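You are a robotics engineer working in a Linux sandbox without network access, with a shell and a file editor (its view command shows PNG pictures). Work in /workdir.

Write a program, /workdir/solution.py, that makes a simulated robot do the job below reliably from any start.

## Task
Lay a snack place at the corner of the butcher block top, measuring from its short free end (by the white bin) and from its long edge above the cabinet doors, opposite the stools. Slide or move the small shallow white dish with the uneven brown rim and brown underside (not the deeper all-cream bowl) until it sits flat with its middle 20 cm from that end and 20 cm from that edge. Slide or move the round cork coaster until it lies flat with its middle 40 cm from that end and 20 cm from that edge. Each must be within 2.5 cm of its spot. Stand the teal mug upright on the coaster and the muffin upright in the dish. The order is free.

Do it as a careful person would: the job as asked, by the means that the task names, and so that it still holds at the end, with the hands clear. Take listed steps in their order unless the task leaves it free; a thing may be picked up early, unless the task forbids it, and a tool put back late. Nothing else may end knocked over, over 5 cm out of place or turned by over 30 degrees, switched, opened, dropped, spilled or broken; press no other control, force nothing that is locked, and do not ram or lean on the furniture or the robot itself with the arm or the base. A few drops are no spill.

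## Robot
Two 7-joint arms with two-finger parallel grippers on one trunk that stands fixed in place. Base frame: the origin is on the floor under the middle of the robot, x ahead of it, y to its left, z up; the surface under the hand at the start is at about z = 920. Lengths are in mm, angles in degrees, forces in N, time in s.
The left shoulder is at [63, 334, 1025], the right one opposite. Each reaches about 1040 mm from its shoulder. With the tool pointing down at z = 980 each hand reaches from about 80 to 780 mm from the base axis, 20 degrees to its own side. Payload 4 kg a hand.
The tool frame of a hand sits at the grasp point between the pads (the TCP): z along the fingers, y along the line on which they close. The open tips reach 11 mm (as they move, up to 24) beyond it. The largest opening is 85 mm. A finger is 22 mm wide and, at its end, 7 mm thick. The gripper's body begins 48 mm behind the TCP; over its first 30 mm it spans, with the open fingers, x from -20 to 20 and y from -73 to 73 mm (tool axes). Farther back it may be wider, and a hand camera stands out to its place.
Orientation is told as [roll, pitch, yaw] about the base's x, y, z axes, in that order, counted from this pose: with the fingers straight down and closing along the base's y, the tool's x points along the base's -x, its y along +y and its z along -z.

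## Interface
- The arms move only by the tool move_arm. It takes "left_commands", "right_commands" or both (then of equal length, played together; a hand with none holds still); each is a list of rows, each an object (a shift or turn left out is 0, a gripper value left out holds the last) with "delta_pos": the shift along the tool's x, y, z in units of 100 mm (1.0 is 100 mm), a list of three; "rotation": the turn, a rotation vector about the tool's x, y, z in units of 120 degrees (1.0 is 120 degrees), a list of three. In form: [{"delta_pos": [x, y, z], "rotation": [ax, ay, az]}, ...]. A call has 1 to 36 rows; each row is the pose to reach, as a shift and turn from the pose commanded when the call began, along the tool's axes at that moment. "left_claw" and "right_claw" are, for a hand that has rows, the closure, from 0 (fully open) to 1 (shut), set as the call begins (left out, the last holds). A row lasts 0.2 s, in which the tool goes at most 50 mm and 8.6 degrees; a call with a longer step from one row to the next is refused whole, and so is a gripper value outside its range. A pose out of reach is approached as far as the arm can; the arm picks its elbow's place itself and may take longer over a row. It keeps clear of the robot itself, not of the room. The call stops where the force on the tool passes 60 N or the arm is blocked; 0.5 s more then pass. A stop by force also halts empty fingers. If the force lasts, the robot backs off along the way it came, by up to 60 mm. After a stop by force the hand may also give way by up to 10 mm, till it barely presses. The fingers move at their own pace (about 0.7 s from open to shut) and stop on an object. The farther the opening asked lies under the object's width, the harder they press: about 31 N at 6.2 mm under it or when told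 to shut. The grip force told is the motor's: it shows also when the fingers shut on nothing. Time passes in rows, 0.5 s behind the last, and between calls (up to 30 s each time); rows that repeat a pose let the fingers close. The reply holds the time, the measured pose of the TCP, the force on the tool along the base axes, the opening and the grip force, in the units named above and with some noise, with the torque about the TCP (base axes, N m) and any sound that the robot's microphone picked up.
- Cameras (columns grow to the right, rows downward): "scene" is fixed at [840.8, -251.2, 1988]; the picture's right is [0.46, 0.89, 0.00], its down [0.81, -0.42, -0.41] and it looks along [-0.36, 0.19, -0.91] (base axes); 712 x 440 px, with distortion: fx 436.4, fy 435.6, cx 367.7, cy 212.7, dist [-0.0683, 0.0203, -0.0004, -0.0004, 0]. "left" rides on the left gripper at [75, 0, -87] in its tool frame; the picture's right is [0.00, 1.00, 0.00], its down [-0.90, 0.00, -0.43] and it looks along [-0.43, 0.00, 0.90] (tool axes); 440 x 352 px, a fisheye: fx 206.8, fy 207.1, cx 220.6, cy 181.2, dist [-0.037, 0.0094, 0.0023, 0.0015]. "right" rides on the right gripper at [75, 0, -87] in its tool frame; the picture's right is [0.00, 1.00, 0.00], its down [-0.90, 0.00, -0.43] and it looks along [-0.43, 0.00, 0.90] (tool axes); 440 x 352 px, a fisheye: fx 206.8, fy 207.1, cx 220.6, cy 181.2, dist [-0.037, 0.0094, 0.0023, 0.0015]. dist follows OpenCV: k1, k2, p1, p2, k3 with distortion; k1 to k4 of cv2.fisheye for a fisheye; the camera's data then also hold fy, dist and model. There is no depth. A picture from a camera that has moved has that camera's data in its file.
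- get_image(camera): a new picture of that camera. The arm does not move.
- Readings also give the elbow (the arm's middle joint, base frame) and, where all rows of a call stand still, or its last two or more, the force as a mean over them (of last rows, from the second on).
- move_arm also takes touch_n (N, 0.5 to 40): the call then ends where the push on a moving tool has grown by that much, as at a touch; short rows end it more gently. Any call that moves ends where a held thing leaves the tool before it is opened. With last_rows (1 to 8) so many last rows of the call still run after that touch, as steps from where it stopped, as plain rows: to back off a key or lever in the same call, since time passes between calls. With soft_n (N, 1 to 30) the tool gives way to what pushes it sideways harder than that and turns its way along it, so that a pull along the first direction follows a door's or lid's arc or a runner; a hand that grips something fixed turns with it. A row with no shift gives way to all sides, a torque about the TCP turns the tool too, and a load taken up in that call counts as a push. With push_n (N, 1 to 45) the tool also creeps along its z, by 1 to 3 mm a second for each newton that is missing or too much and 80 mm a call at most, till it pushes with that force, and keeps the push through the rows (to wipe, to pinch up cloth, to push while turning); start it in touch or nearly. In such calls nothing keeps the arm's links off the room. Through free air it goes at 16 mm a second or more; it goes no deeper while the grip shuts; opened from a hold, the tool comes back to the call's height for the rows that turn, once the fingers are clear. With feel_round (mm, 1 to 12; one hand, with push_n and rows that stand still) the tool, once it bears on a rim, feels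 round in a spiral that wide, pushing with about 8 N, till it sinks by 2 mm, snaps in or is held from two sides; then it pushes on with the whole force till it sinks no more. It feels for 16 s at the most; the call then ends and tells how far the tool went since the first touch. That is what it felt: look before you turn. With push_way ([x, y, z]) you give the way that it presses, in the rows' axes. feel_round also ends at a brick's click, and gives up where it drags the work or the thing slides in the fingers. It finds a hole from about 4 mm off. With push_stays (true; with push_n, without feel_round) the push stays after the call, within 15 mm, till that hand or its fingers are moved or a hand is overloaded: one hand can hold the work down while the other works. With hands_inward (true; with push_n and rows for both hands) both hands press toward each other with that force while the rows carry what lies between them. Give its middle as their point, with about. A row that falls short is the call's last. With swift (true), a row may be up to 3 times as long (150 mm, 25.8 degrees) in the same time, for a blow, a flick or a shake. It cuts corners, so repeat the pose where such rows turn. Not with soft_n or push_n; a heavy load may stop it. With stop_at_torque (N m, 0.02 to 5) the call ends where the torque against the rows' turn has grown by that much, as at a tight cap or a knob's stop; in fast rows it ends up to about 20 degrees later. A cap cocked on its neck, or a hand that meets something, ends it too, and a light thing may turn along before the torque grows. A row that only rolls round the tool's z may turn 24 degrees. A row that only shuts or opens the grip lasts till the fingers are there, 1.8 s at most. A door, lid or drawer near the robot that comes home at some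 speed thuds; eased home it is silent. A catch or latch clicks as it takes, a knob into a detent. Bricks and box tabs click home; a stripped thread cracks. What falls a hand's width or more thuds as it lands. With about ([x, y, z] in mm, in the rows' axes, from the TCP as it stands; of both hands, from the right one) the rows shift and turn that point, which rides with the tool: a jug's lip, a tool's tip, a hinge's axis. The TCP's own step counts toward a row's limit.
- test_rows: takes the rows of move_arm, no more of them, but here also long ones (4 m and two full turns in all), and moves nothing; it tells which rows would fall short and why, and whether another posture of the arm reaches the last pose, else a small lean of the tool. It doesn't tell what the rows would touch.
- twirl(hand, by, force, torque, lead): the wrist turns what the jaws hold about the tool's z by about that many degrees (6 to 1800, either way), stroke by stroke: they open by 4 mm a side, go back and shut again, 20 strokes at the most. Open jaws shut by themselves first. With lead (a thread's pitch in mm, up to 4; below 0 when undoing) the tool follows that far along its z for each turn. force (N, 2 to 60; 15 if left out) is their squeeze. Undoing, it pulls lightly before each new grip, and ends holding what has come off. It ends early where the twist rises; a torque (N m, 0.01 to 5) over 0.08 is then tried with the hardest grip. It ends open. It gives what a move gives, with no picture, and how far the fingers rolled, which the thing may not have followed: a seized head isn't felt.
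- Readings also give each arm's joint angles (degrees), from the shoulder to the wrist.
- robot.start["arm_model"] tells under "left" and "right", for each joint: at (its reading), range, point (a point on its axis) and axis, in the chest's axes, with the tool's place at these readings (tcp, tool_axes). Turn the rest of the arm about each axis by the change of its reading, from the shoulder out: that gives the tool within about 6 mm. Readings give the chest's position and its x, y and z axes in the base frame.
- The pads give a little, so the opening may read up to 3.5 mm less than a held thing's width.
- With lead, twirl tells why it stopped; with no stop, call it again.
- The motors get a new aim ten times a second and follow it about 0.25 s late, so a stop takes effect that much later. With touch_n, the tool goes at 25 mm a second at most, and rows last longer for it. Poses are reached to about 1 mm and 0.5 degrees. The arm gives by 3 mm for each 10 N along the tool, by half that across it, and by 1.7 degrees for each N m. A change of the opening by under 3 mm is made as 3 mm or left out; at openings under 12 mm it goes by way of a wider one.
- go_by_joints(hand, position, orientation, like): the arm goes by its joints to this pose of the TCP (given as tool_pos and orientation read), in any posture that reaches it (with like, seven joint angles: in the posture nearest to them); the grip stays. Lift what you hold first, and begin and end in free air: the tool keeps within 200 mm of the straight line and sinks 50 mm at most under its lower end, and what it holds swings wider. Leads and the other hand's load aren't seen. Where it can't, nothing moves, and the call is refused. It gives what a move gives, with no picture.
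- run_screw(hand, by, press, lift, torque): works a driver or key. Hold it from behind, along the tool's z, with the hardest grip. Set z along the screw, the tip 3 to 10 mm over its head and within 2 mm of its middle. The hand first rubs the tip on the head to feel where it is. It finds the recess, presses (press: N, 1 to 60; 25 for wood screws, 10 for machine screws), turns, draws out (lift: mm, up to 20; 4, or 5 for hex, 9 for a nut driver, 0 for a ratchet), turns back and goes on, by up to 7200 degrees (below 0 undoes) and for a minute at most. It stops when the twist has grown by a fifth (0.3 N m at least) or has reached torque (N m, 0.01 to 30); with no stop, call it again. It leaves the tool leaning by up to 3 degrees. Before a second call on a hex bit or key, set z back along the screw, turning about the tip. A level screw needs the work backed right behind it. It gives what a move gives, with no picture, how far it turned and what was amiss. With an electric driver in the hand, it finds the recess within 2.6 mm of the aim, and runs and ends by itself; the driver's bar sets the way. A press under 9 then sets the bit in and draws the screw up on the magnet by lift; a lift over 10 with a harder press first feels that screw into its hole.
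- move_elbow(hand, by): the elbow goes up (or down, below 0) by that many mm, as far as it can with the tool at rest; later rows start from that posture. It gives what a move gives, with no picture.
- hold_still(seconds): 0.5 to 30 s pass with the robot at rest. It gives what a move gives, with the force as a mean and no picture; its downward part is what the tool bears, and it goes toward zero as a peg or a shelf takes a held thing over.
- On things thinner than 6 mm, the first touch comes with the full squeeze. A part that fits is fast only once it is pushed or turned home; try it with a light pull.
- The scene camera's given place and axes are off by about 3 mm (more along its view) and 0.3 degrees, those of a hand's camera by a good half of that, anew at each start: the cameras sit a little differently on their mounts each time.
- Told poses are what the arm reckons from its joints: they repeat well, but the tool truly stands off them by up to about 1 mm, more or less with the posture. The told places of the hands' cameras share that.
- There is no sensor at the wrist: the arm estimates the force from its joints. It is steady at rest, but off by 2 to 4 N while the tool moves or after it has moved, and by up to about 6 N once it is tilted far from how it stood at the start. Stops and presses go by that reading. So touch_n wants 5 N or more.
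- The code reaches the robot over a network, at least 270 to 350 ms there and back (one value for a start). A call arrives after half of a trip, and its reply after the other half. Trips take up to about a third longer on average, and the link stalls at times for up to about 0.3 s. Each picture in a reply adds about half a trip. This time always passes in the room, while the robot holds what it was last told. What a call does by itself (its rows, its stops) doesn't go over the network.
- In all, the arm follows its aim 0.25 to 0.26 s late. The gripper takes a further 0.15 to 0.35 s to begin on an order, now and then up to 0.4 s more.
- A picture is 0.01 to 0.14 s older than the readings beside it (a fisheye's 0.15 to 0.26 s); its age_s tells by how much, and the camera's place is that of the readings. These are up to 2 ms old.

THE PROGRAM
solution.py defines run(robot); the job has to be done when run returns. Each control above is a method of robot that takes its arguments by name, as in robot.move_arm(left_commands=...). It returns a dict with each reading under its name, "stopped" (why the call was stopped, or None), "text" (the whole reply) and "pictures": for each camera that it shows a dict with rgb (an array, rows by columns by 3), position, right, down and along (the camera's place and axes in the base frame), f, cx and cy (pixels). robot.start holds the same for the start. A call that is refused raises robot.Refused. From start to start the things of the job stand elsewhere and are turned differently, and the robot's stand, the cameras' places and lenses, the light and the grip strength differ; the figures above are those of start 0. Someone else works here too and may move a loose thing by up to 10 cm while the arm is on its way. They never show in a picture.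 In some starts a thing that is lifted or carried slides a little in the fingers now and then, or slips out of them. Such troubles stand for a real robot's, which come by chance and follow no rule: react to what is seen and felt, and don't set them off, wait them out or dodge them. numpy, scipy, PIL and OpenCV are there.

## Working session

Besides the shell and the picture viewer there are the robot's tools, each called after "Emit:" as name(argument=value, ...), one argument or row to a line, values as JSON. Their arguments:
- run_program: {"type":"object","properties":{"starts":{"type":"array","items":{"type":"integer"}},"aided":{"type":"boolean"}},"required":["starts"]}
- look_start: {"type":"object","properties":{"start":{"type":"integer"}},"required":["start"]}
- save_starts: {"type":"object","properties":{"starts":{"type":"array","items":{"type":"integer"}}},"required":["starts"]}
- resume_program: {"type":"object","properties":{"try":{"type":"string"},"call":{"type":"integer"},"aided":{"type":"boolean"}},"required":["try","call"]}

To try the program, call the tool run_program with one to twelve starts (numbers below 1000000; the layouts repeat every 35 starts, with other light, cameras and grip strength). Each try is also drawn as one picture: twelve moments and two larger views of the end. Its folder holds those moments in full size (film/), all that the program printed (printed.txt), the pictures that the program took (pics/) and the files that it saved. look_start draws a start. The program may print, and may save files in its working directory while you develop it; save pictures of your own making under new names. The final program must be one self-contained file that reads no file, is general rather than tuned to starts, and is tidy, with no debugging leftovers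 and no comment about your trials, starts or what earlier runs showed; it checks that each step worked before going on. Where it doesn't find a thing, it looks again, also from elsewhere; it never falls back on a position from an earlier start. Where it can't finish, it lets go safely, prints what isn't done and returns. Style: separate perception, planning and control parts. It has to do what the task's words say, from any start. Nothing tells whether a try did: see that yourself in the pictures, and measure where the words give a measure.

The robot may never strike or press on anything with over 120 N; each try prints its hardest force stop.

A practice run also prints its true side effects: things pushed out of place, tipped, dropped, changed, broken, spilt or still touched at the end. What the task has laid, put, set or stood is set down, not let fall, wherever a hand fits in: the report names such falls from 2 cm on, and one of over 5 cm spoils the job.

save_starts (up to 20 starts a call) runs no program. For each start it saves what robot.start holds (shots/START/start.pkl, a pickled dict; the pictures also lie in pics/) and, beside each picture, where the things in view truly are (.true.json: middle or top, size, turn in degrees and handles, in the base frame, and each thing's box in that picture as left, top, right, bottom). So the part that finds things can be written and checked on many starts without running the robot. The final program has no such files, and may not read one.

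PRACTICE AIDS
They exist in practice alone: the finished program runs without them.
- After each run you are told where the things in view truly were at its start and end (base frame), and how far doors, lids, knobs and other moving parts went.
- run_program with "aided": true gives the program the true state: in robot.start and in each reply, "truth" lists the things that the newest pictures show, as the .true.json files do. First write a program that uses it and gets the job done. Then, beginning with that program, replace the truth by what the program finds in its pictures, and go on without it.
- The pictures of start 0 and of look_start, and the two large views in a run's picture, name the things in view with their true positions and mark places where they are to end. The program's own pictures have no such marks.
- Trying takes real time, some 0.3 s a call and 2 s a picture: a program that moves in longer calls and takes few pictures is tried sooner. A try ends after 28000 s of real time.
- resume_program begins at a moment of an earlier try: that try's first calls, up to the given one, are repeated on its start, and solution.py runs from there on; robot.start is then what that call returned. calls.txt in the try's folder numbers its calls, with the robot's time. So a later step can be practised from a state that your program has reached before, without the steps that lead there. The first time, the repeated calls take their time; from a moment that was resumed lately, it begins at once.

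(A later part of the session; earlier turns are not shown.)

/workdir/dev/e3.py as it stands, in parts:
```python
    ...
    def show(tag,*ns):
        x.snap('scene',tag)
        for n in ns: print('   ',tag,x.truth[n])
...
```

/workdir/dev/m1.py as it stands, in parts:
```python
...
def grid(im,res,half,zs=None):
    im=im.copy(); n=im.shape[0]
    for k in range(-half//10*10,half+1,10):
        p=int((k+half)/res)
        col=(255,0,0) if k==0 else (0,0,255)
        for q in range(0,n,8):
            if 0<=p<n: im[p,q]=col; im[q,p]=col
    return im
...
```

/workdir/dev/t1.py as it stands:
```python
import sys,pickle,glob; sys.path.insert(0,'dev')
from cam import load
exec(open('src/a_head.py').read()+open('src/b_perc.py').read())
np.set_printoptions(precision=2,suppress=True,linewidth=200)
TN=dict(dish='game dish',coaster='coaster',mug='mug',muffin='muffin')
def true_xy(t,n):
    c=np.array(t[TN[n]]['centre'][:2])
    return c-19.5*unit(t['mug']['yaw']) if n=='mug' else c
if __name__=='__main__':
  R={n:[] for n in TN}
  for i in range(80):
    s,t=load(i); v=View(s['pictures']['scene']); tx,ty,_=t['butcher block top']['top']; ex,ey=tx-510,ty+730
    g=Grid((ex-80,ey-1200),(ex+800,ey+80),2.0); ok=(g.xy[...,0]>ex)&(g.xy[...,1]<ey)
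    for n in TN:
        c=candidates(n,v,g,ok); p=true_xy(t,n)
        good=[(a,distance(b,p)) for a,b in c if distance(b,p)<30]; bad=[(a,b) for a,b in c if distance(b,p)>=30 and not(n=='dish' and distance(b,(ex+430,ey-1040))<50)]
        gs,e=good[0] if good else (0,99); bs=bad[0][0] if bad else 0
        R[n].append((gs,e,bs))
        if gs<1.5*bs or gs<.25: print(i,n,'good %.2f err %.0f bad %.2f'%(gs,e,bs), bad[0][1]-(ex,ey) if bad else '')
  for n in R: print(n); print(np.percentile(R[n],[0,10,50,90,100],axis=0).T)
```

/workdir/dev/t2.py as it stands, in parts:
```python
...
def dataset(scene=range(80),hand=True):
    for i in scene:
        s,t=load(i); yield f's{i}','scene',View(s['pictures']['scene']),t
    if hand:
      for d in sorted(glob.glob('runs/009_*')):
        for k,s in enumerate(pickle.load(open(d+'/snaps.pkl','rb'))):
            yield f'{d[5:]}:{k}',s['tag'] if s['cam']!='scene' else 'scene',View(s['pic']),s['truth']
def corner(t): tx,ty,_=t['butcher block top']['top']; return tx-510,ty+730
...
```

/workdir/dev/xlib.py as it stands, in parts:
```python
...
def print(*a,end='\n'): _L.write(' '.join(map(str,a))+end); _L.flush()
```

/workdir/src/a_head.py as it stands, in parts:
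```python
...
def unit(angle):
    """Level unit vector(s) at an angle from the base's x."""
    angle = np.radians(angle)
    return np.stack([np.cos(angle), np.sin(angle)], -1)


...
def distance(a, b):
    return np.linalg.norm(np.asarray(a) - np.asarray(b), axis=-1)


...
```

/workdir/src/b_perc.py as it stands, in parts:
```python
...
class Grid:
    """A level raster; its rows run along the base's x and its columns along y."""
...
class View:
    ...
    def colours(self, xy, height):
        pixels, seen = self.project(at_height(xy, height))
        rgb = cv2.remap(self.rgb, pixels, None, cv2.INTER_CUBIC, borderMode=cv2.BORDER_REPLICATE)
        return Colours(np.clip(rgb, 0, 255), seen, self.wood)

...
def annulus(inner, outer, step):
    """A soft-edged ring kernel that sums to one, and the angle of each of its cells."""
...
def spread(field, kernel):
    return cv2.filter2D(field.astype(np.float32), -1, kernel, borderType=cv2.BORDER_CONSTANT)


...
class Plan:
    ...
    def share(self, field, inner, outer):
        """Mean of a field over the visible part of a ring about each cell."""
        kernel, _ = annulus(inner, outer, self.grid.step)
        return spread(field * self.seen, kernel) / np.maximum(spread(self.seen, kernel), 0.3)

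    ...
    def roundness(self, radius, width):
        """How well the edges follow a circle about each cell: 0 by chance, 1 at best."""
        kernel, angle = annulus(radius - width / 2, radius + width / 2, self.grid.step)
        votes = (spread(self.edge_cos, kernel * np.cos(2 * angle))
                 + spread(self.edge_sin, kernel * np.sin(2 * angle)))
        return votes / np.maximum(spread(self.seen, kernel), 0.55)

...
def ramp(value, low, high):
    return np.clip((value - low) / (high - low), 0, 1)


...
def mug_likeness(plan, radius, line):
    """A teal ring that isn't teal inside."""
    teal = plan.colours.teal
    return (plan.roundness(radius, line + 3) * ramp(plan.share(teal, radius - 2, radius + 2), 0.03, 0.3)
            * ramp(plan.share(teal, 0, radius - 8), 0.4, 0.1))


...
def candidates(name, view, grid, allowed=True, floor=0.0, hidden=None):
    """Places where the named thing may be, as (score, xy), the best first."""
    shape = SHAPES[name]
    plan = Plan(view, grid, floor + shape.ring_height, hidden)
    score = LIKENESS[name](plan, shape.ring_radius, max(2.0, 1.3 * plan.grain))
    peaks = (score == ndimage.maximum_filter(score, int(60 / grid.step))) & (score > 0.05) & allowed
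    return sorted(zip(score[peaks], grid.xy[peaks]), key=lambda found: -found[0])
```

View /workdir/dev/s.png

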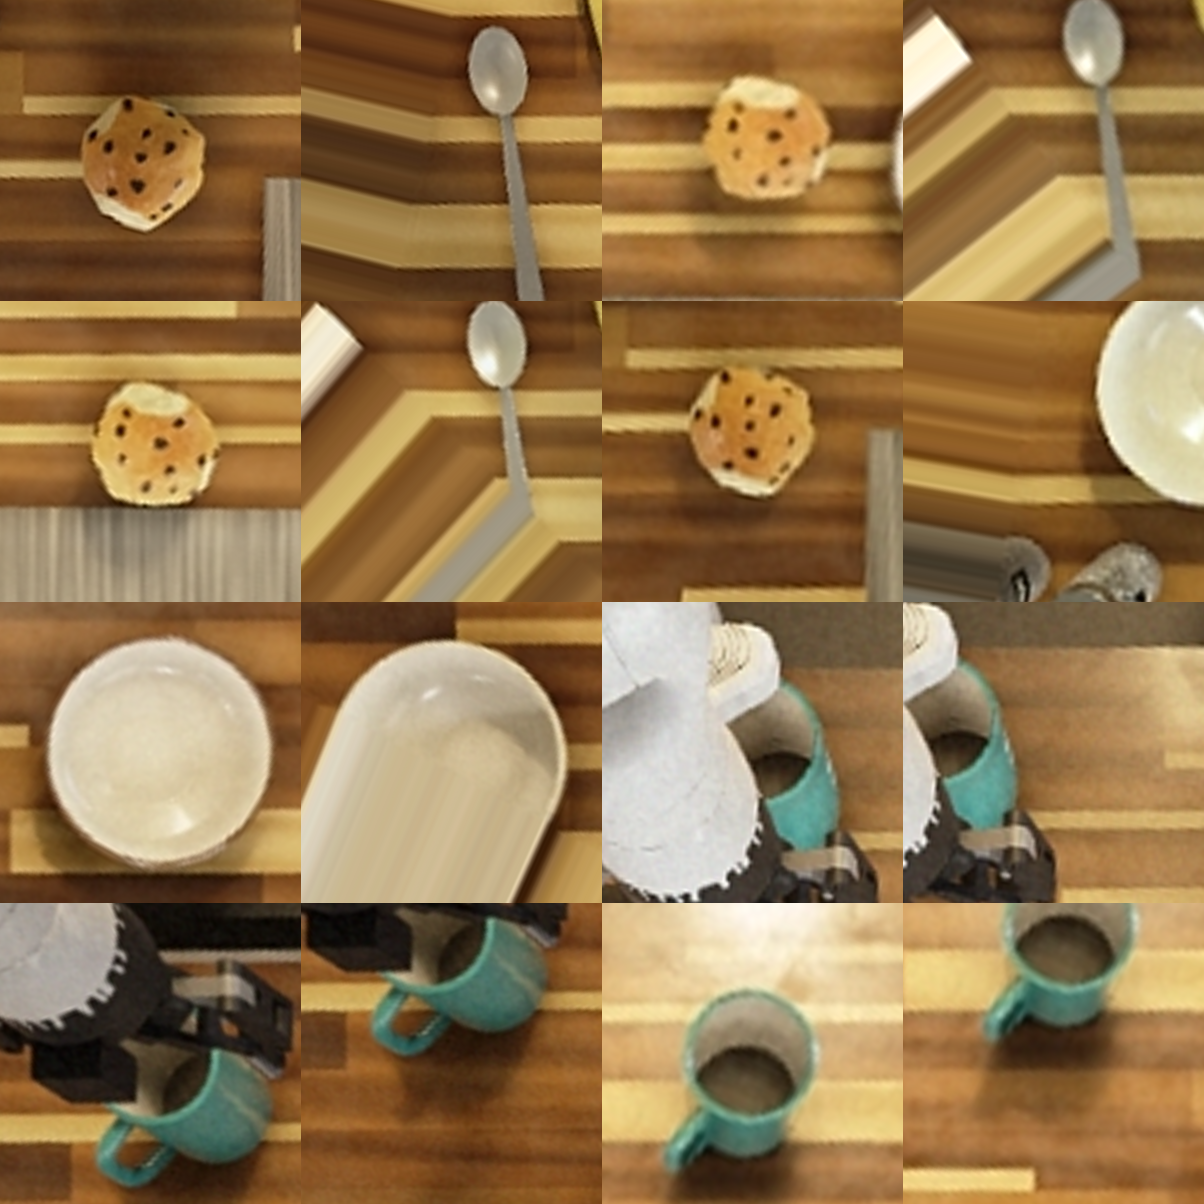

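```bash
cd /workdir && python - <<'E'
s=open('src/b_perc.py').read()
s=s.replace('''    """A teal ring that isn't teal inside."""
    teal = plan.colours.teal
    return (plan.roundness(radius, line + 3) * ramp(plan.share(teal, radius - 2, radius + 2), 0.03, 0.3)
            * ramp(plan.share(teal, 0, radius - 8), 0.4, 0.1))
''','''    """A teal ring round a grey hollow."""
    tones = plan.colours
    return (plan.roundness(radius, line + 3)
            * ramp(plan.share(tones.teal, radius - 2, radius + 2), 0.03, 0.3)
            * ramp(plan.share(tones.teal, 0, radius - 8), 0.4, 0.1)
            * ramp(plan.share(tones.wood, 0, radius - 8), 0.9, 0.5))
''')
s=s.replace('''    peaks = (score ==''','''    score *= ramp(spread(plan.colours.seen, annulus(0, shape.radius, grid.step)[0]), 0.6, 0.95)
    peaks = (score ==''')
s+='''def handle_bearing(view, xy):
    """The way in which the handle of a mug at xy points, or None if it doesn't show."""
    angles = np.arange(0.0, 360.0, 4.0)
    points = xy + np.arange(46.0, 76.0, 2.0)[None, :, None] * unit(angles)[:, None, :]
    votes = np.zeros(len(angles))
    for height in (70.0, 82.0):
        tones = view.colours(points, height)
        votes += (tones.teal & ~behind_mug(view, points, height, xy)).mean(1) / 2
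    votes = ndimage.gaussian_filter1d(votes, 1.5, mode="wrap")
    return float(angles[votes.argmax()]) if votes.max() > 0.2 else None


def behind_mug(view, points, height, xy):
    """Which of the points at a height are in line with the body of a mug at xy."""
    mug, eye = SHAPES["mug"], view.position
    covered = np.zeros(points.shape[:-1], bool)
    for level in np.linspace(0.0, mug.height + SHAPES["coaster"].height, 9):
        scale = (eye[2] - TOP_Z - level) / (eye[2] - TOP_Z - height)
        covered |= distance(eye[:2] + (points - eye[:2]) * scale, xy) < mug.radius + 3
    return covered


def muffin_outline(view, xy, floor):
    """The edge of a muffin's cap: the closed path round xy along the strongest contrast."""
    rays, radii = unit(np.arange(0.0, 360.0, 5.0)), np.arange(27.0, 48.0, 0.5)
    tones = view.colours(xy + radii[None, :, None] * rays[:, None, :], floor + SHAPES["muffin"].ring_height)
    slope = ndimage.gaussian_filter(np.sqrt(tones.rgb), (0.5, 1.2, 0), order=(0, 1, 0), mode="nearest")
    gain = np.sqrt(np.linalg.norm(slope, axis=-1))
    gain -= 0.004 * (radii - SHAPES["muffin"].ring_radius) ** 2
    bend = 0.06 * (radii[:, None] - radii[None, :]) ** 2
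    total, links = np.zeros(len(radii)), []
    for row in np.tile(gain, (3, 1)):
        options = total[None, :] - bend
        links.append(options.argmax(1))
        total = options.max(1) + row
    path = [int(total.argmax())]
    for link in links[:0:-1]:
        path.append(link[path[-1]])
    return xy + radii[path[::-1][len(rays):2 * len(rays)], None] * rays


@dataclass(frozen=True)
class Top:
    """The butcher block: its corner, and the bearing of its short end."""
    corner: np.ndarray
    turn: float

    def place(self, from_end, from_edge):
        return self.corner + from_edge * unit(self.turn) + from_end * unit(self.turn - 90)

    def inset(self, xy):
        """How far points lie inside the nearer of the two sides."""
        offset = np.asarray(xy) - self.corner
        return np.minimum(offset @ unit(self.turn), offset @ unit(self.turn - 90))


def fit_top(view, near, reach, step):
    """The corner, within reach of `near`, whose quadrant best holds the wood in a view.

    Also tells whether the view shows both sides, that is, wood within and none beyond.
    """
    along = np.arange(-reach, reach + 350.0, step)
    first, second = np.meshgrid(along, along, indexing="ij")
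    count = int(2 * reach / step)
    best = None
    for turn in np.arange(-12.0, 12.1, 0.5):
        points = near + first[..., None] * unit(turn) + second[..., None] * unit(turn - 90)
        tones = view.colours(points, 0.0)
        vote = np.where(tones.wood | tones.yellow, 1.0, -1.0) * tones.seen
        within = vote[::-1, ::-1].cumsum(0).cumsum(1)[::-1, ::-1][:count, :count]
        i, j = np.unravel_index(within.argmax(), within.shape)
        contrast = [vote[i:i + BAND, j:].mean() - vote[max(i - BAND, 0):i + 1, j:].mean(),
                    vote[i:, j:j + BAND].mean() - vote[i:, max(j - BAND, 0):j + 1].mean()]
        if best is None or sum(contrast) > sum(best[1]):
            best = Top(points[i, j], float(turn)), contrast
    return best[0], best[1]
BAND=6

'''
open('src/b_perc.py','w').write(s)
E
cat > dev/t5.py <<'E'
import sys; sys.path.insert(0,'dev')
from t2 import *
import time
for name,tag,v,t in dataset(range(0,80,2)):
    if tag not in('scene','corner'): continue
    c=np.array(corner(t)); t0=time.time()
    top,k=fit_top(v,np.array([250.,400]),350,5) if tag=='scene' else fit_top(v,c+[13,-17],80,1.5)
    print(name,tag,(top.corner-c).round(1),top.turn,np.round(k,2),(top.place(200,200)-c-[200,-200]).round(1),(top.place(400,200)-c-[200,-400]).round(1),round(time.time()-t0,2))
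E
time python dev/t5.py
```

```text
s0 scene [-10.  -5.] 0.0 [1.05 1.34] [-10.  -5.] [-10.  -5.] 0.44
s2 scene [18.6 -4.7] 0.5 [0.83 1.61] [20.4 -2.9] [22.1 -2.9] 0.39
s4 scene [206.6 220.9] -12.0 [0.51 0.  ] [160.6 183.7] [119.  188.1] 0.43
s6 scene [-2.6 -8.8] 1.0 [0.84 1.07] [ 0.8 -5.3] [ 4.3 -5.2] 0.44
s8 scene [166.3  -5.7] -0.5 [0.2  1.47] [164.6  -7.5] [162.9  -7.5] 0.4
s10 scene [61.   5.2] -0.5 [0.22 1.54] [59.3  3.4] [57.5  3.4] 0.41
s12 scene [5. 0.] 0.0 [0.88 0.51] [5. 0.] [5. 0.] 0.44
s14 scene [ 6.4 -5.2] -0.5 [0.82 1.33] [ 4.6 -7. ] [ 2.9 -7. ] 0.41
s16 scene [14.1 -9.7] 0.5 [0.95 1.64] [15.9 -7.9] [17.6 -7.9] 0.46
s18 scene [  0.4 -19.1] 2.5 [0.52 0.99] [  9.  -10.2] [ 17.7 -10. ] 0.54
s20 scene [ 79.1 -10. ] 0.5 [0.57 1.62] [80.9 -8.3] [82.6 -8.2] 0.42
s22 scene [11.  -0.7] -0.5 [0.97 1.6 ] [ 9.2 -2.4] [ 7.5 -2.4] 0.41
s24 scene [66.  -1.5] -1.0 [0.29 1.05] [62.5 -5. ] [59.  -4.9] 0.46
s26 scene [59.5 -3.9] 0.5 [0.39 1.69] [61.3 -2.1] [63.  -2.1] 0.41
s28 scene [-4.6 -5.7] 0.5 [1.41 1.05] [-2.9 -4. ] [-1.1 -4. ] 0.42
s30 scene [ 9.1 -9.7] 0.5 [0.74 1.63] [10.9 -8. ] [12.6 -8. ] 0.38
s32 scene [2.4 9.3] -2.0 [0.91 1.33] [-4.7  2.4] [-11.7   2.5] 0.39
s34 scene [119.9   1.2] 0.5 [0.37 1.67] [121.6   3. ] [123.4   3. ] 0.41
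s36 scene [214.6 -13. ] 0.5 [0.53 1.54] [216.3 -11.2] [218.1 -11.2] 0.39
s38 scene [275.5 -14.9] 2.5 [0.23 1.58] [284.1  -6. ] [292.8  -5.8] 0.41
s40 scene [  6.2 -28.4] 3.5 [0.61 1.19] [ 18.  -15.9] [ 30.2 -15.5] 0.41
s42 scene [-6.  -3.9] 1.0 [0.88 1.57] [-2.5 -0.4] [ 1.  -0.3] 0.44
s44 scene [ 5. -5.] 0.0 [1.09 1.64] [ 5. -5.] [ 5. -5.] 0.42
s46 scene [-10.2   0.2] 1.0 [0.95 1.55] [-6.7  3.7] [-3.2  3.7] 0.41
s48 scene [91. -1.] -0.5 [0.31 1.62] [89.2 -2.7] [87.5 -2.7] 0.4
s50 scene [45.  0.] 0.0 [0.15 1.63] [45.  0.] [45.  0.] 0.4
s52 scene [ -3.6 -14.6] 1.5 [1.14 1.05] [ 1.6 -9.3] [ 6.8 -9.2] 0.4
s54 scene [94.5 -4. ] 0.5 [0.11 1.33] [96.3 -2.2] [98.  -2.2] 0.43
s56 scene [ 5.5 -4.3] -0.5 [0.84 0.5 ] [ 3.7 -6.1] [ 2.  -6.1] 0.42
s58 scene [-10.9  -9.9] 0.5 [0.8  1.31] [-9.1 -8.2] [-7.4 -8.2] 0.4
s60 scene [12.4 -8.5] 1.0 [0.98 1.01] [15.8 -5. ] [19.3 -5. ] 0.43
s62 scene [10.5 -0.7] -0.5 [0.66 1.31] [ 8.8 -2.4] [ 7.  -2.4] 0.41
s64 scene [96.   4.9] -0.5 [0.57 1.57] [94.3  3.1] [92.5  3.1] 0.39
s66 scene [ 4.1 -4.8] 0.5 [0.69 0.84] [ 5.8 -3. ] [ 7.6 -3. ] 0.44
s68 scene [-5.1 -5.6] 1.0 [1.01 1.03] [-1.6 -2.1] [ 1.9 -2.1] 0.46
s70 scene [ 80. -10.] 0.0 [0.22 1.32] [ 80. -10.] [ 80. -10.] 0.39
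s72 scene [10.  0.] 0.0 [1.01 0.69] [10.  0.] [10.  0.] 0.43
s74 scene [169.    0.8] 0.5 [0.46 1.65] [170.8   2.5] [172.5   2.5] 0.42
s76 scene [5. 5.] 0.0 [1.14 1.62] [5. 5.] [5. 5.] 0.39
s78 scene [73.6 -5. ] 0.5 [0.2  1.55] [75.4 -3.3] [77.1 -3.3] 0.39
009_start11:0 scene [  5. -10.] 0.0 [0.67 1.58] [  5. -10.] [  5. -10.] 0.38
009_start11:1 corner [ 5. -3.] 0.0 [1.02 1.48] [ 5. -3.] [ 5. -3.] 1.29
009_start14:0 scene [ 0. -5.] 0.0 [0.81 1.39] [ 0. -5.] [ 0. -5.] 0.42
009_start14:1 corner [2.1 0.1] -0.5 [0.99 1.3 ] [ 0.4 -1.6] [-1.3 -1.6] 1.24
009_start16:0 scene [15. -5.] 0.0 [1.21 1.7 ] [15. -5.] [15. -5.] 0.43
009_start16:1 corner [6.6 0.1] -0.5 [0.91 1.55] [ 4.9 -1.7] [ 3.2 -1.7] 1.16
009_start18:0 scene [ -5. -10.] 0.0 [0.93 1.07] [ -5. -10.] [ -5. -10.] 0.4
009_start18:1 corner [6.7 1.6] -0.5 [1.01 1.51] [ 4.9 -0.2] [ 3.2 -0.2] 1.22
009_start21:0 scene [-5.6  4.3] 0.5 [1.52 1.62] [-3.8  6. ] [-2.1  6. ] 0.4
009_start21:1 corner [-4.  0.] 0.0 [1.07 1.6 ] [-4.  0.] [-4.  0.] 1.25
009_start23:0 scene [0. 0.] 0.0 [1.7  1.29] [0. 0.] [0. 0.] 0.39
009_start23:1 corner [ 3.5 -1.5] 0.0 [0.99 1.47] [ 3.5 -1.5] [ 3.5 -1.5] 1.22
009_start28:0 scene [-0.3  5.7] -0.5 [1.45 1.61] [-2.1  4. ] [-3.8  4. ] 0.41
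009_start28:1 corner [6.7 3.1] -0.5 [0.98 1.59] [4.9 1.3] [3.2 1.3] 1.23
009_start32:0 scene [2.4 9.3] -2.0 [0.84 1.36] [-4.7  2.4] [-11.7   2.5] 0.36
009_start32:1 corner [6.6 0.1] -0.5 [1.   1.56] [ 4.9 -1.7] [ 3.2 -1.7] 1.21
real	0m30.754s
user	0m28.811s
sys	0m1.750s
```

```bash
cd /workdir && cat > dev/t6.py <<'E'
import sys; sys.path.insert(0,'dev')
from t2 import *
ims=[]
for name,tag,v,t in dataset([4,8,36,38]):
    if not(tag=='corner' or name[0]=='s'): continue
    c=np.array(corner(t)); g=Grid(c+(-150,-560),c+(330,150),2.0 ); C=v.colours(g.xy,0)
    a=C.rgb.astype(np.uint8).copy(); a[~C.seen]=0; m=np.zeros_like(a); m[C.wood]=(150,100,30); m[C.grey]=(90,90,90); m[C.white]=255; m[C.yellow]=(255,255,0); m[C.teal]=(0,255,255)
    for im in (a,m): cv2.circle(im,(280,75),3,(255,0,0),-1)
    ims.append(np.vstack([a,m]))
cv2.imwrite('dev/s.png',np.vstack([np.hstack(ims[j:j+4]) for j in range(0,12,4)])[...,::-1])
E
python dev/t6.py
```

```text
(no output)
```

View /workdir/dev/s.png

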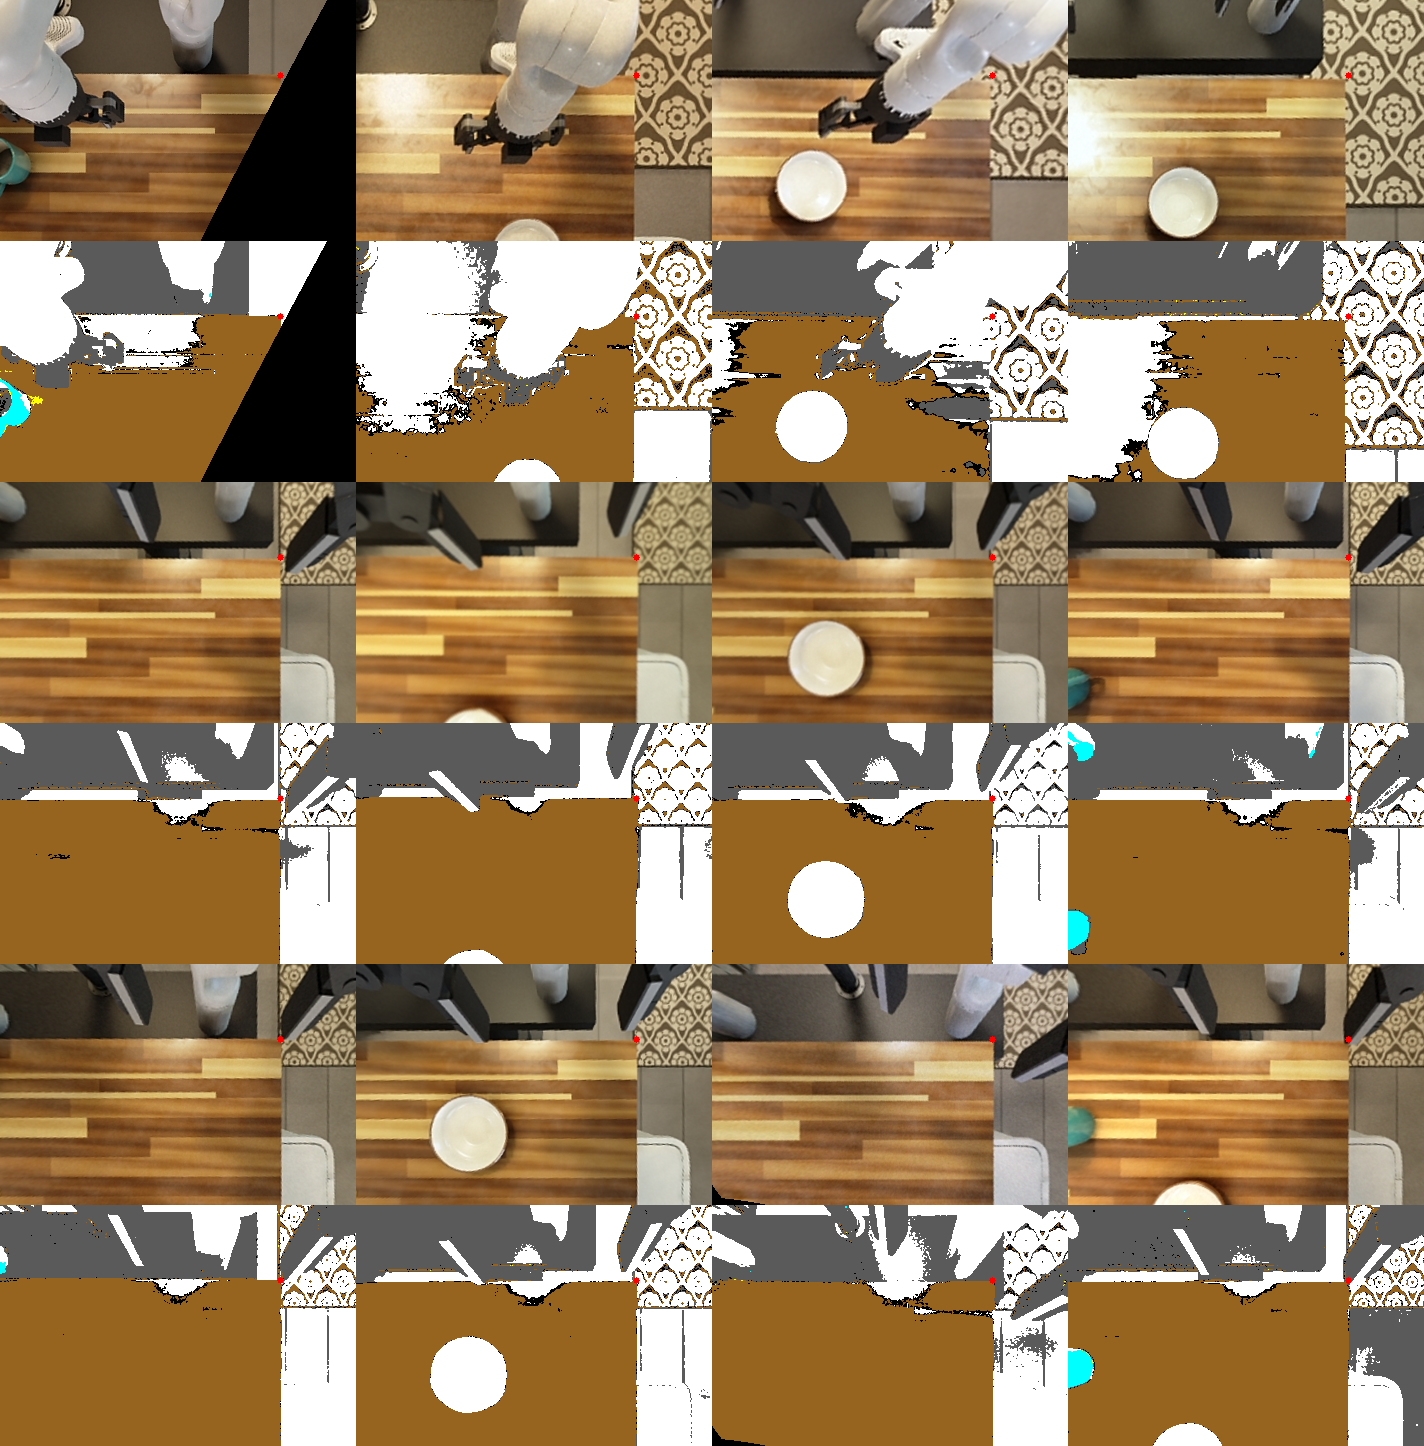

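```bash
cd /workdir && python - <<'E'
s=open('src/b_perc.py').read()
a=s.index('def handle_bearing'); b=s.index('def muffin_outline'); c=s.index('def fit_top')
s=s[:a]+'''def in_line_with(view, points, height, xy, radius, top):
    """Which points at a height the view sees in line with an upright cylinder at xy."""
    eye = view.position
    covered = np.zeros(points.shape[:-1], bool)
    for level in np.linspace(0.0, top, 9):
        scale = (eye[2] - TOP_Z - level) / (eye[2] - TOP_Z - height)
        covered |= distance(eye[:2] + (points - eye[:2]) * scale, xy) < radius
    return covered


def handle_bearing(view, xy, floor):
    """The way in which the handle of a mug at xy points, or None if it doesn't show."""
    mug, angles = SHAPES["mug"], np.arange(0.0, 360.0, 4.0)
    points = xy + np.arange(mug.radius + 7, HANDLE_REACH, 2.0)[None, :, None] * unit(angles)[:, None, :]
    votes = np.zeros(len(angles))
    for height in floor + np.array([0.75, 0.87]) * mug.height:
        body = in_line_with(view, points, height, xy, mug.radius + 3, floor + mug.height)
        votes += (view.colours(points, height).teal & ~body).mean(1) / 2
    votes = ndimage.gaussian_filter1d(votes, 1.5, mode="wrap")
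    return float(angles[votes.argmax()]) if votes.max() > 0.2 else None


'''+s[b:c]+'''def fit_top(view, near, reach, step):
    """The top whose corner lies within reach of `near`, or None if a side doesn't show.

    A side is the line with the longest stretch of wood within it and none beyond it.
    """
    along = np.arange(-reach, reach + 350.0, step)
    first, second = np.meshgrid(along, along, indexing="ij")
    band, count = int(round(max(12.0 / step, 4))), int(2 * reach / step)
    best_lengths, best = np.zeros(2), None
    for turn in np.arange(-12.0, 12.1, 0.5):
        tones = view.colours(near + first[..., None] * unit(turn) + second[..., None] * unit(turn - 90), 0.0)
        lengths, offsets = np.zeros(2), np.zeros(2)
        for side in (0, 1):
            wood, other = (np.moveaxis(mask, side, 0).cumsum(0) / band for mask in (tones.wood, tones.grey))
            lines = np.arange(band, count)
            stretch = ((wood[lines + band] - wood[lines]) * (other[lines] - other[lines - band])).sum(1)
            lengths[side], offsets[side] = stretch.max() * step, along[lines[stretch.argmax()]] + step / 2
        if lengths.sum() > best_lengths.sum():
            corner = near + offsets[0] * unit(turn) + offsets[1] * unit(turn - 90)
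            best_lengths, best = lengths, Top(corner, float(turn))
    return best,best_lengths


def clutter_in(view, grid, top, things):
    """Cells of the top that hold something other than the things; glare has no sharp edge."""
    tones = view.colours(grid.xy, 0.0)
    sharp = ndimage.morphological_gradient(tones.blue, size=3) > 0.25
    taken = tones.yellow | tones.teal | (tones.grey & ndimage.binary_dilation(sharp, iterations=2))
    taken &= top.inset(grid.xy) > 25
    for name, thing in things.items():
        radius = HANDLE_REACH if name == "mug" else SHAPES[name].radius
        taken &= ~in_line_with(view, grid.xy, 0.0, thing.xy, radius + 12, thing.floor + SHAPES[name].height)
    return ndimage.binary_opening(taken, np.ones((2, 2)))


'''
open('src/b_perc.py','w').write(s)
E
time python dev/t5.py
cat > dev/t7.py <<'E'
import sys; sys.path.insert(0,'dev')
from t2 import *
from types import SimpleNamespace as NS
ims=[]
for name,tag,v,t in dataset([4,8,36,38,1,2,3,5,6,7,9,13]):
    if tag!='scene': continue
    c=np.array(corner(t)); g=Grid(c+(-50,-1200),c+(750,50),4.0 ); C=v.colours(g.xy,0)
    m=clutter_in(v,g,Top(c,0.),{n:NS(xy=true_xy(t,n),floor=0) for n in TN})
    a=C.rgb.astype(np.uint8).copy(); a[~C.seen]=0; a[m]=(0,0,255)
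    ims.append(a)
cv2.imwrite('dev/s.png',np.vstack([np.hstack(ims[j:j+4]) for j in range(0,20,4)])[...,::-1])
E
python dev/t7.py
```

```text
s0 scene [-12.5  -2.5] 0.0 [594.69 580.  ] [-12.5  -2.5] [-12.5  -2.5] 0.45
s2 scene [11.1 -2.2] 0.5 [462.19 638.12] [12.9 -0.5] [14.6 -0.5] 0.4
s4 scene [  -7.5 -457.5] 0.0 [335.   47.5] [  -7.5 -457.5] [  -7.5 -457.5] 0.4
s6 scene [-2.5 -2.5] 0.0 [428.75 411.25] [-2.5 -2.5] [-2.5 -2.5] 0.44
s8 scene [233.9  -3.8] -0.5 [181.88 610.31] [232.1  -5.6] [230.4  -5.6] 0.42
s10 scene [-7.5  2.5] 0.0 [260.62 683.75] [-7.5  2.5] [-7.5  2.5] 0.44
s12 scene [-3.5 -2.2] 1.0 [365.31 195.  ] [-0.   1.3] [3.4 1.3] 0.46
s14 scene [-2.5 -2.5] 0.0 [478.44 540.  ] [-2.5 -2.5] [-2.5 -2.5] 0.44
s16 scene [12.5 -2.5] 0.0 [387.5  638.75] [12.5 -2.5] [12.5 -2.5] 0.48
s18 scene [-7.5 -7.5] 0.0 [370.62 415.  ] [-7.5 -7.5] [-7.5 -7.5] 0.46
s20 scene [98.4 -2.7] -0.5 [258.75 725.31] [96.7 -4.4] [94.9 -4.4] 0.41
s22 scene [8.5 1.8] -0.5 [443.75 638.75] [6.7 0.1] [5.  0.1] 0.38
s24 scene [-12.5  -2.5] 0.0 [230.31 453.75] [-12.5  -2.5] [-12.5  -2.5] 0.39
s26 scene [-8. -2.] 0.5 [284.06 611.25] [-6.3 -0.2] [-4.5 -0.2] 0.38
s28 scene [-7.5  2.5] 0.0 [487.81 525.31] [-7.5  2.5] [-7.5  2.5] 0.43
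s30 scene [ 7.5 -2.5] 0.0 [419.38 688.44] [ 7.5 -2.5] [ 7.5 -2.5] 0.41
s32 scene [-7.5 -2.5] 0.0 [385.31 669.69] [-7.5 -2.5] [-7.5 -2.5] 0.39
s34 scene [-2.6  2.7] 0.5 [351.56 545.94] [-0.9  4.4] [0.9 4.4] 0.41
s36 scene [4.1 1.9] -1.5 [378.44 370.62] [-1.2 -3.3] [-6.4 -3.2] 0.38
s38 scene [ 7.5 -7.5] 0.0 [310.94 567.5 ] [ 7.5 -7.5] [ 7.5 -7.5] 0.38
s40 scene [ 2.5 -7.3] 0.5 [352.19 665.94] [ 4.2 -5.6] [ 6.  -5.5] 0.37
s42 scene [-1.9  6.9] -0.5 [369.06 614.06] [-3.7  5.2] [-5.4  5.2] 0.37
s44 scene [3.  2.7] -0.5 [440.62 673.75] [1.3 1. ] [-0.5  1. ] 0.34
s46 scene [-12.7   7.6] 0.5 [437.19 570.94] [-10.9   9.3] [-9.2  9.3] 0.36
s48 scene [ 2.5 -2.5] 0.0 [228.44 601.56] [ 2.5 -2.5] [ 2.5 -2.5] 0.37
s50 scene [2.5 2.5] 0.0 [307.5  674.06] [2.5 2.5] [2.5 2.5] 0.4
s52 scene [2.5 2.5] 0.0 [440.62 442.5 ] [2.5 2.5] [2.5 2.5] 0.38
s54 scene [-2.   2.3] -0.5 [361.25 454.06] [-3.7  0.6] [-5.5  0.6] 0.42
s56 scene [-2.  -1.8] -0.5 [375.62 208.75] [-3.7 -3.5] [-5.5 -3.5] 0.44
s58 scene [-11.6  -2.6] -0.5 [360.   559.38] [-13.3  -4.3] [-15.1  -4.3] 0.4
s60 scene [ 6.2 -6.8] 0.5 [417.5  350.31] [ 7.9 -5.1] [ 9.6 -5.1] 0.39
s62 scene [ 2.  -1.9] 0.5 [410.31 468.75] [ 3.7 -0.1] [ 5.5 -0.1] 0.35
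s64 scene [82.5  2.5] 0.0 [222.19 665.94] [82.5  2.5] [82.5  2.5] 0.34
s66 scene [-3.4 -2.4] 0.5 [410.62 313.75] [-1.7 -0.6] [ 0.  -0.6] 0.35
s68 scene [-2.4  2.8] -0.5 [434.06 450.  ] [-4.1  1. ] [-5.9  1.1] 0.37
s70 scene [-1.6 -2.7] -0.5 [316.56 517.19] [-3.3 -4.4] [-5.1 -4.4] 0.36
s72 scene [7.5 2.5] 0.0 [519.38 243.75] [7.5 2.5] [7.5 2.5] 0.4
s74 scene [-11.5   8.3] -0.5 [221.25 623.75] [-13.2   6.6] [-15.    6.6] 0.35
s76 scene [2.5 7.5] 0.0 [521.88 565.  ] [2.5 7.5] [2.5 7.5] 0.36
s78 scene [-7.5 -2.5] 0.0 [283.75 666.56] [-7.5 -2.5] [-7.5 -2.5] 0.39
009_start11:0 scene [-2.5 -7.3] 0.5 [405.94 642.81] [-0.8 -5.6] [ 1.  -5.6] 0.37
009_start11:1 corner [5.9 0.8] -0.5 [275.46 399.28] [ 4.2 -0.9] [ 2.4 -0.9] 1.24
009_start14:0 scene [-2.5 -2.5] 0.0 [489.06 538.75] [-2.5 -2.5] [-2.5 -2.5] 0.4
009_start14:1 corner [1.4 2.4] -0.5 [267.09 343.92] [-0.3  0.6] [-2.1  0.6] 1.18
009_start16:0 scene [12.5 -2.5] 0.0 [458.75 633.75] [12.5 -2.5] [12.5 -2.5] 0.39
009_start16:1 corner [5.9 0.8] -0.5 [252.47 393.61] [ 4.2 -0.9] [ 2.4 -0.9] 1.2
009_start18:0 scene [-7.5 -7.5] 0.0 [414.69 398.75] [-7.5 -7.5] [-7.5 -7.5] 0.44
009_start18:1 corner [5.9 2.3] -0.5 [279.19 386.65] [4.2 0.6] [2.4 0.6] 1.24
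009_start21:0 scene [-8.1  6.7] 0.5 [681.88 707.5 ] [-6.3  8.5] [-4.6  8.5] 0.35
009_start21:1 corner [-4.8  0.8] 0.0 [296.91 416.72] [-4.8  0.8] [-4.8  0.8] 1.07
009_start23:0 scene [-2.5  2.5] 0.0 [768.75 500.94] [-2.5  2.5] [-2.5  2.5] 0.38
009_start23:1 corner [2.8 0.8] 0.0 [276.94 379.8 ] [2.8 0.8] [2.8 0.8] 1.15
009_start28:0 scene [-7.2  1.7] 0.5 [601.25 621.25] [-5.4  3.5] [-3.7  3.5] 0.4
009_start28:1 corner [2.8 0.8] 0.0 [274.73 387.23] [2.8 0.8] [2.8 0.8] 1.27
009_start32:0 scene [-0.7  7. ] -1.5 [449.38 585.94] [-6.   1.9] [-11.3   1.9] 0.39
009_start32:1 corner [5.9 0.8] -0.5 [289.43 396.87] [ 4.2 -0.9] [ 2.4 -0.9] 1.36
real	0m29.691s
user	0m28.043s
sys	0m1.861s
```

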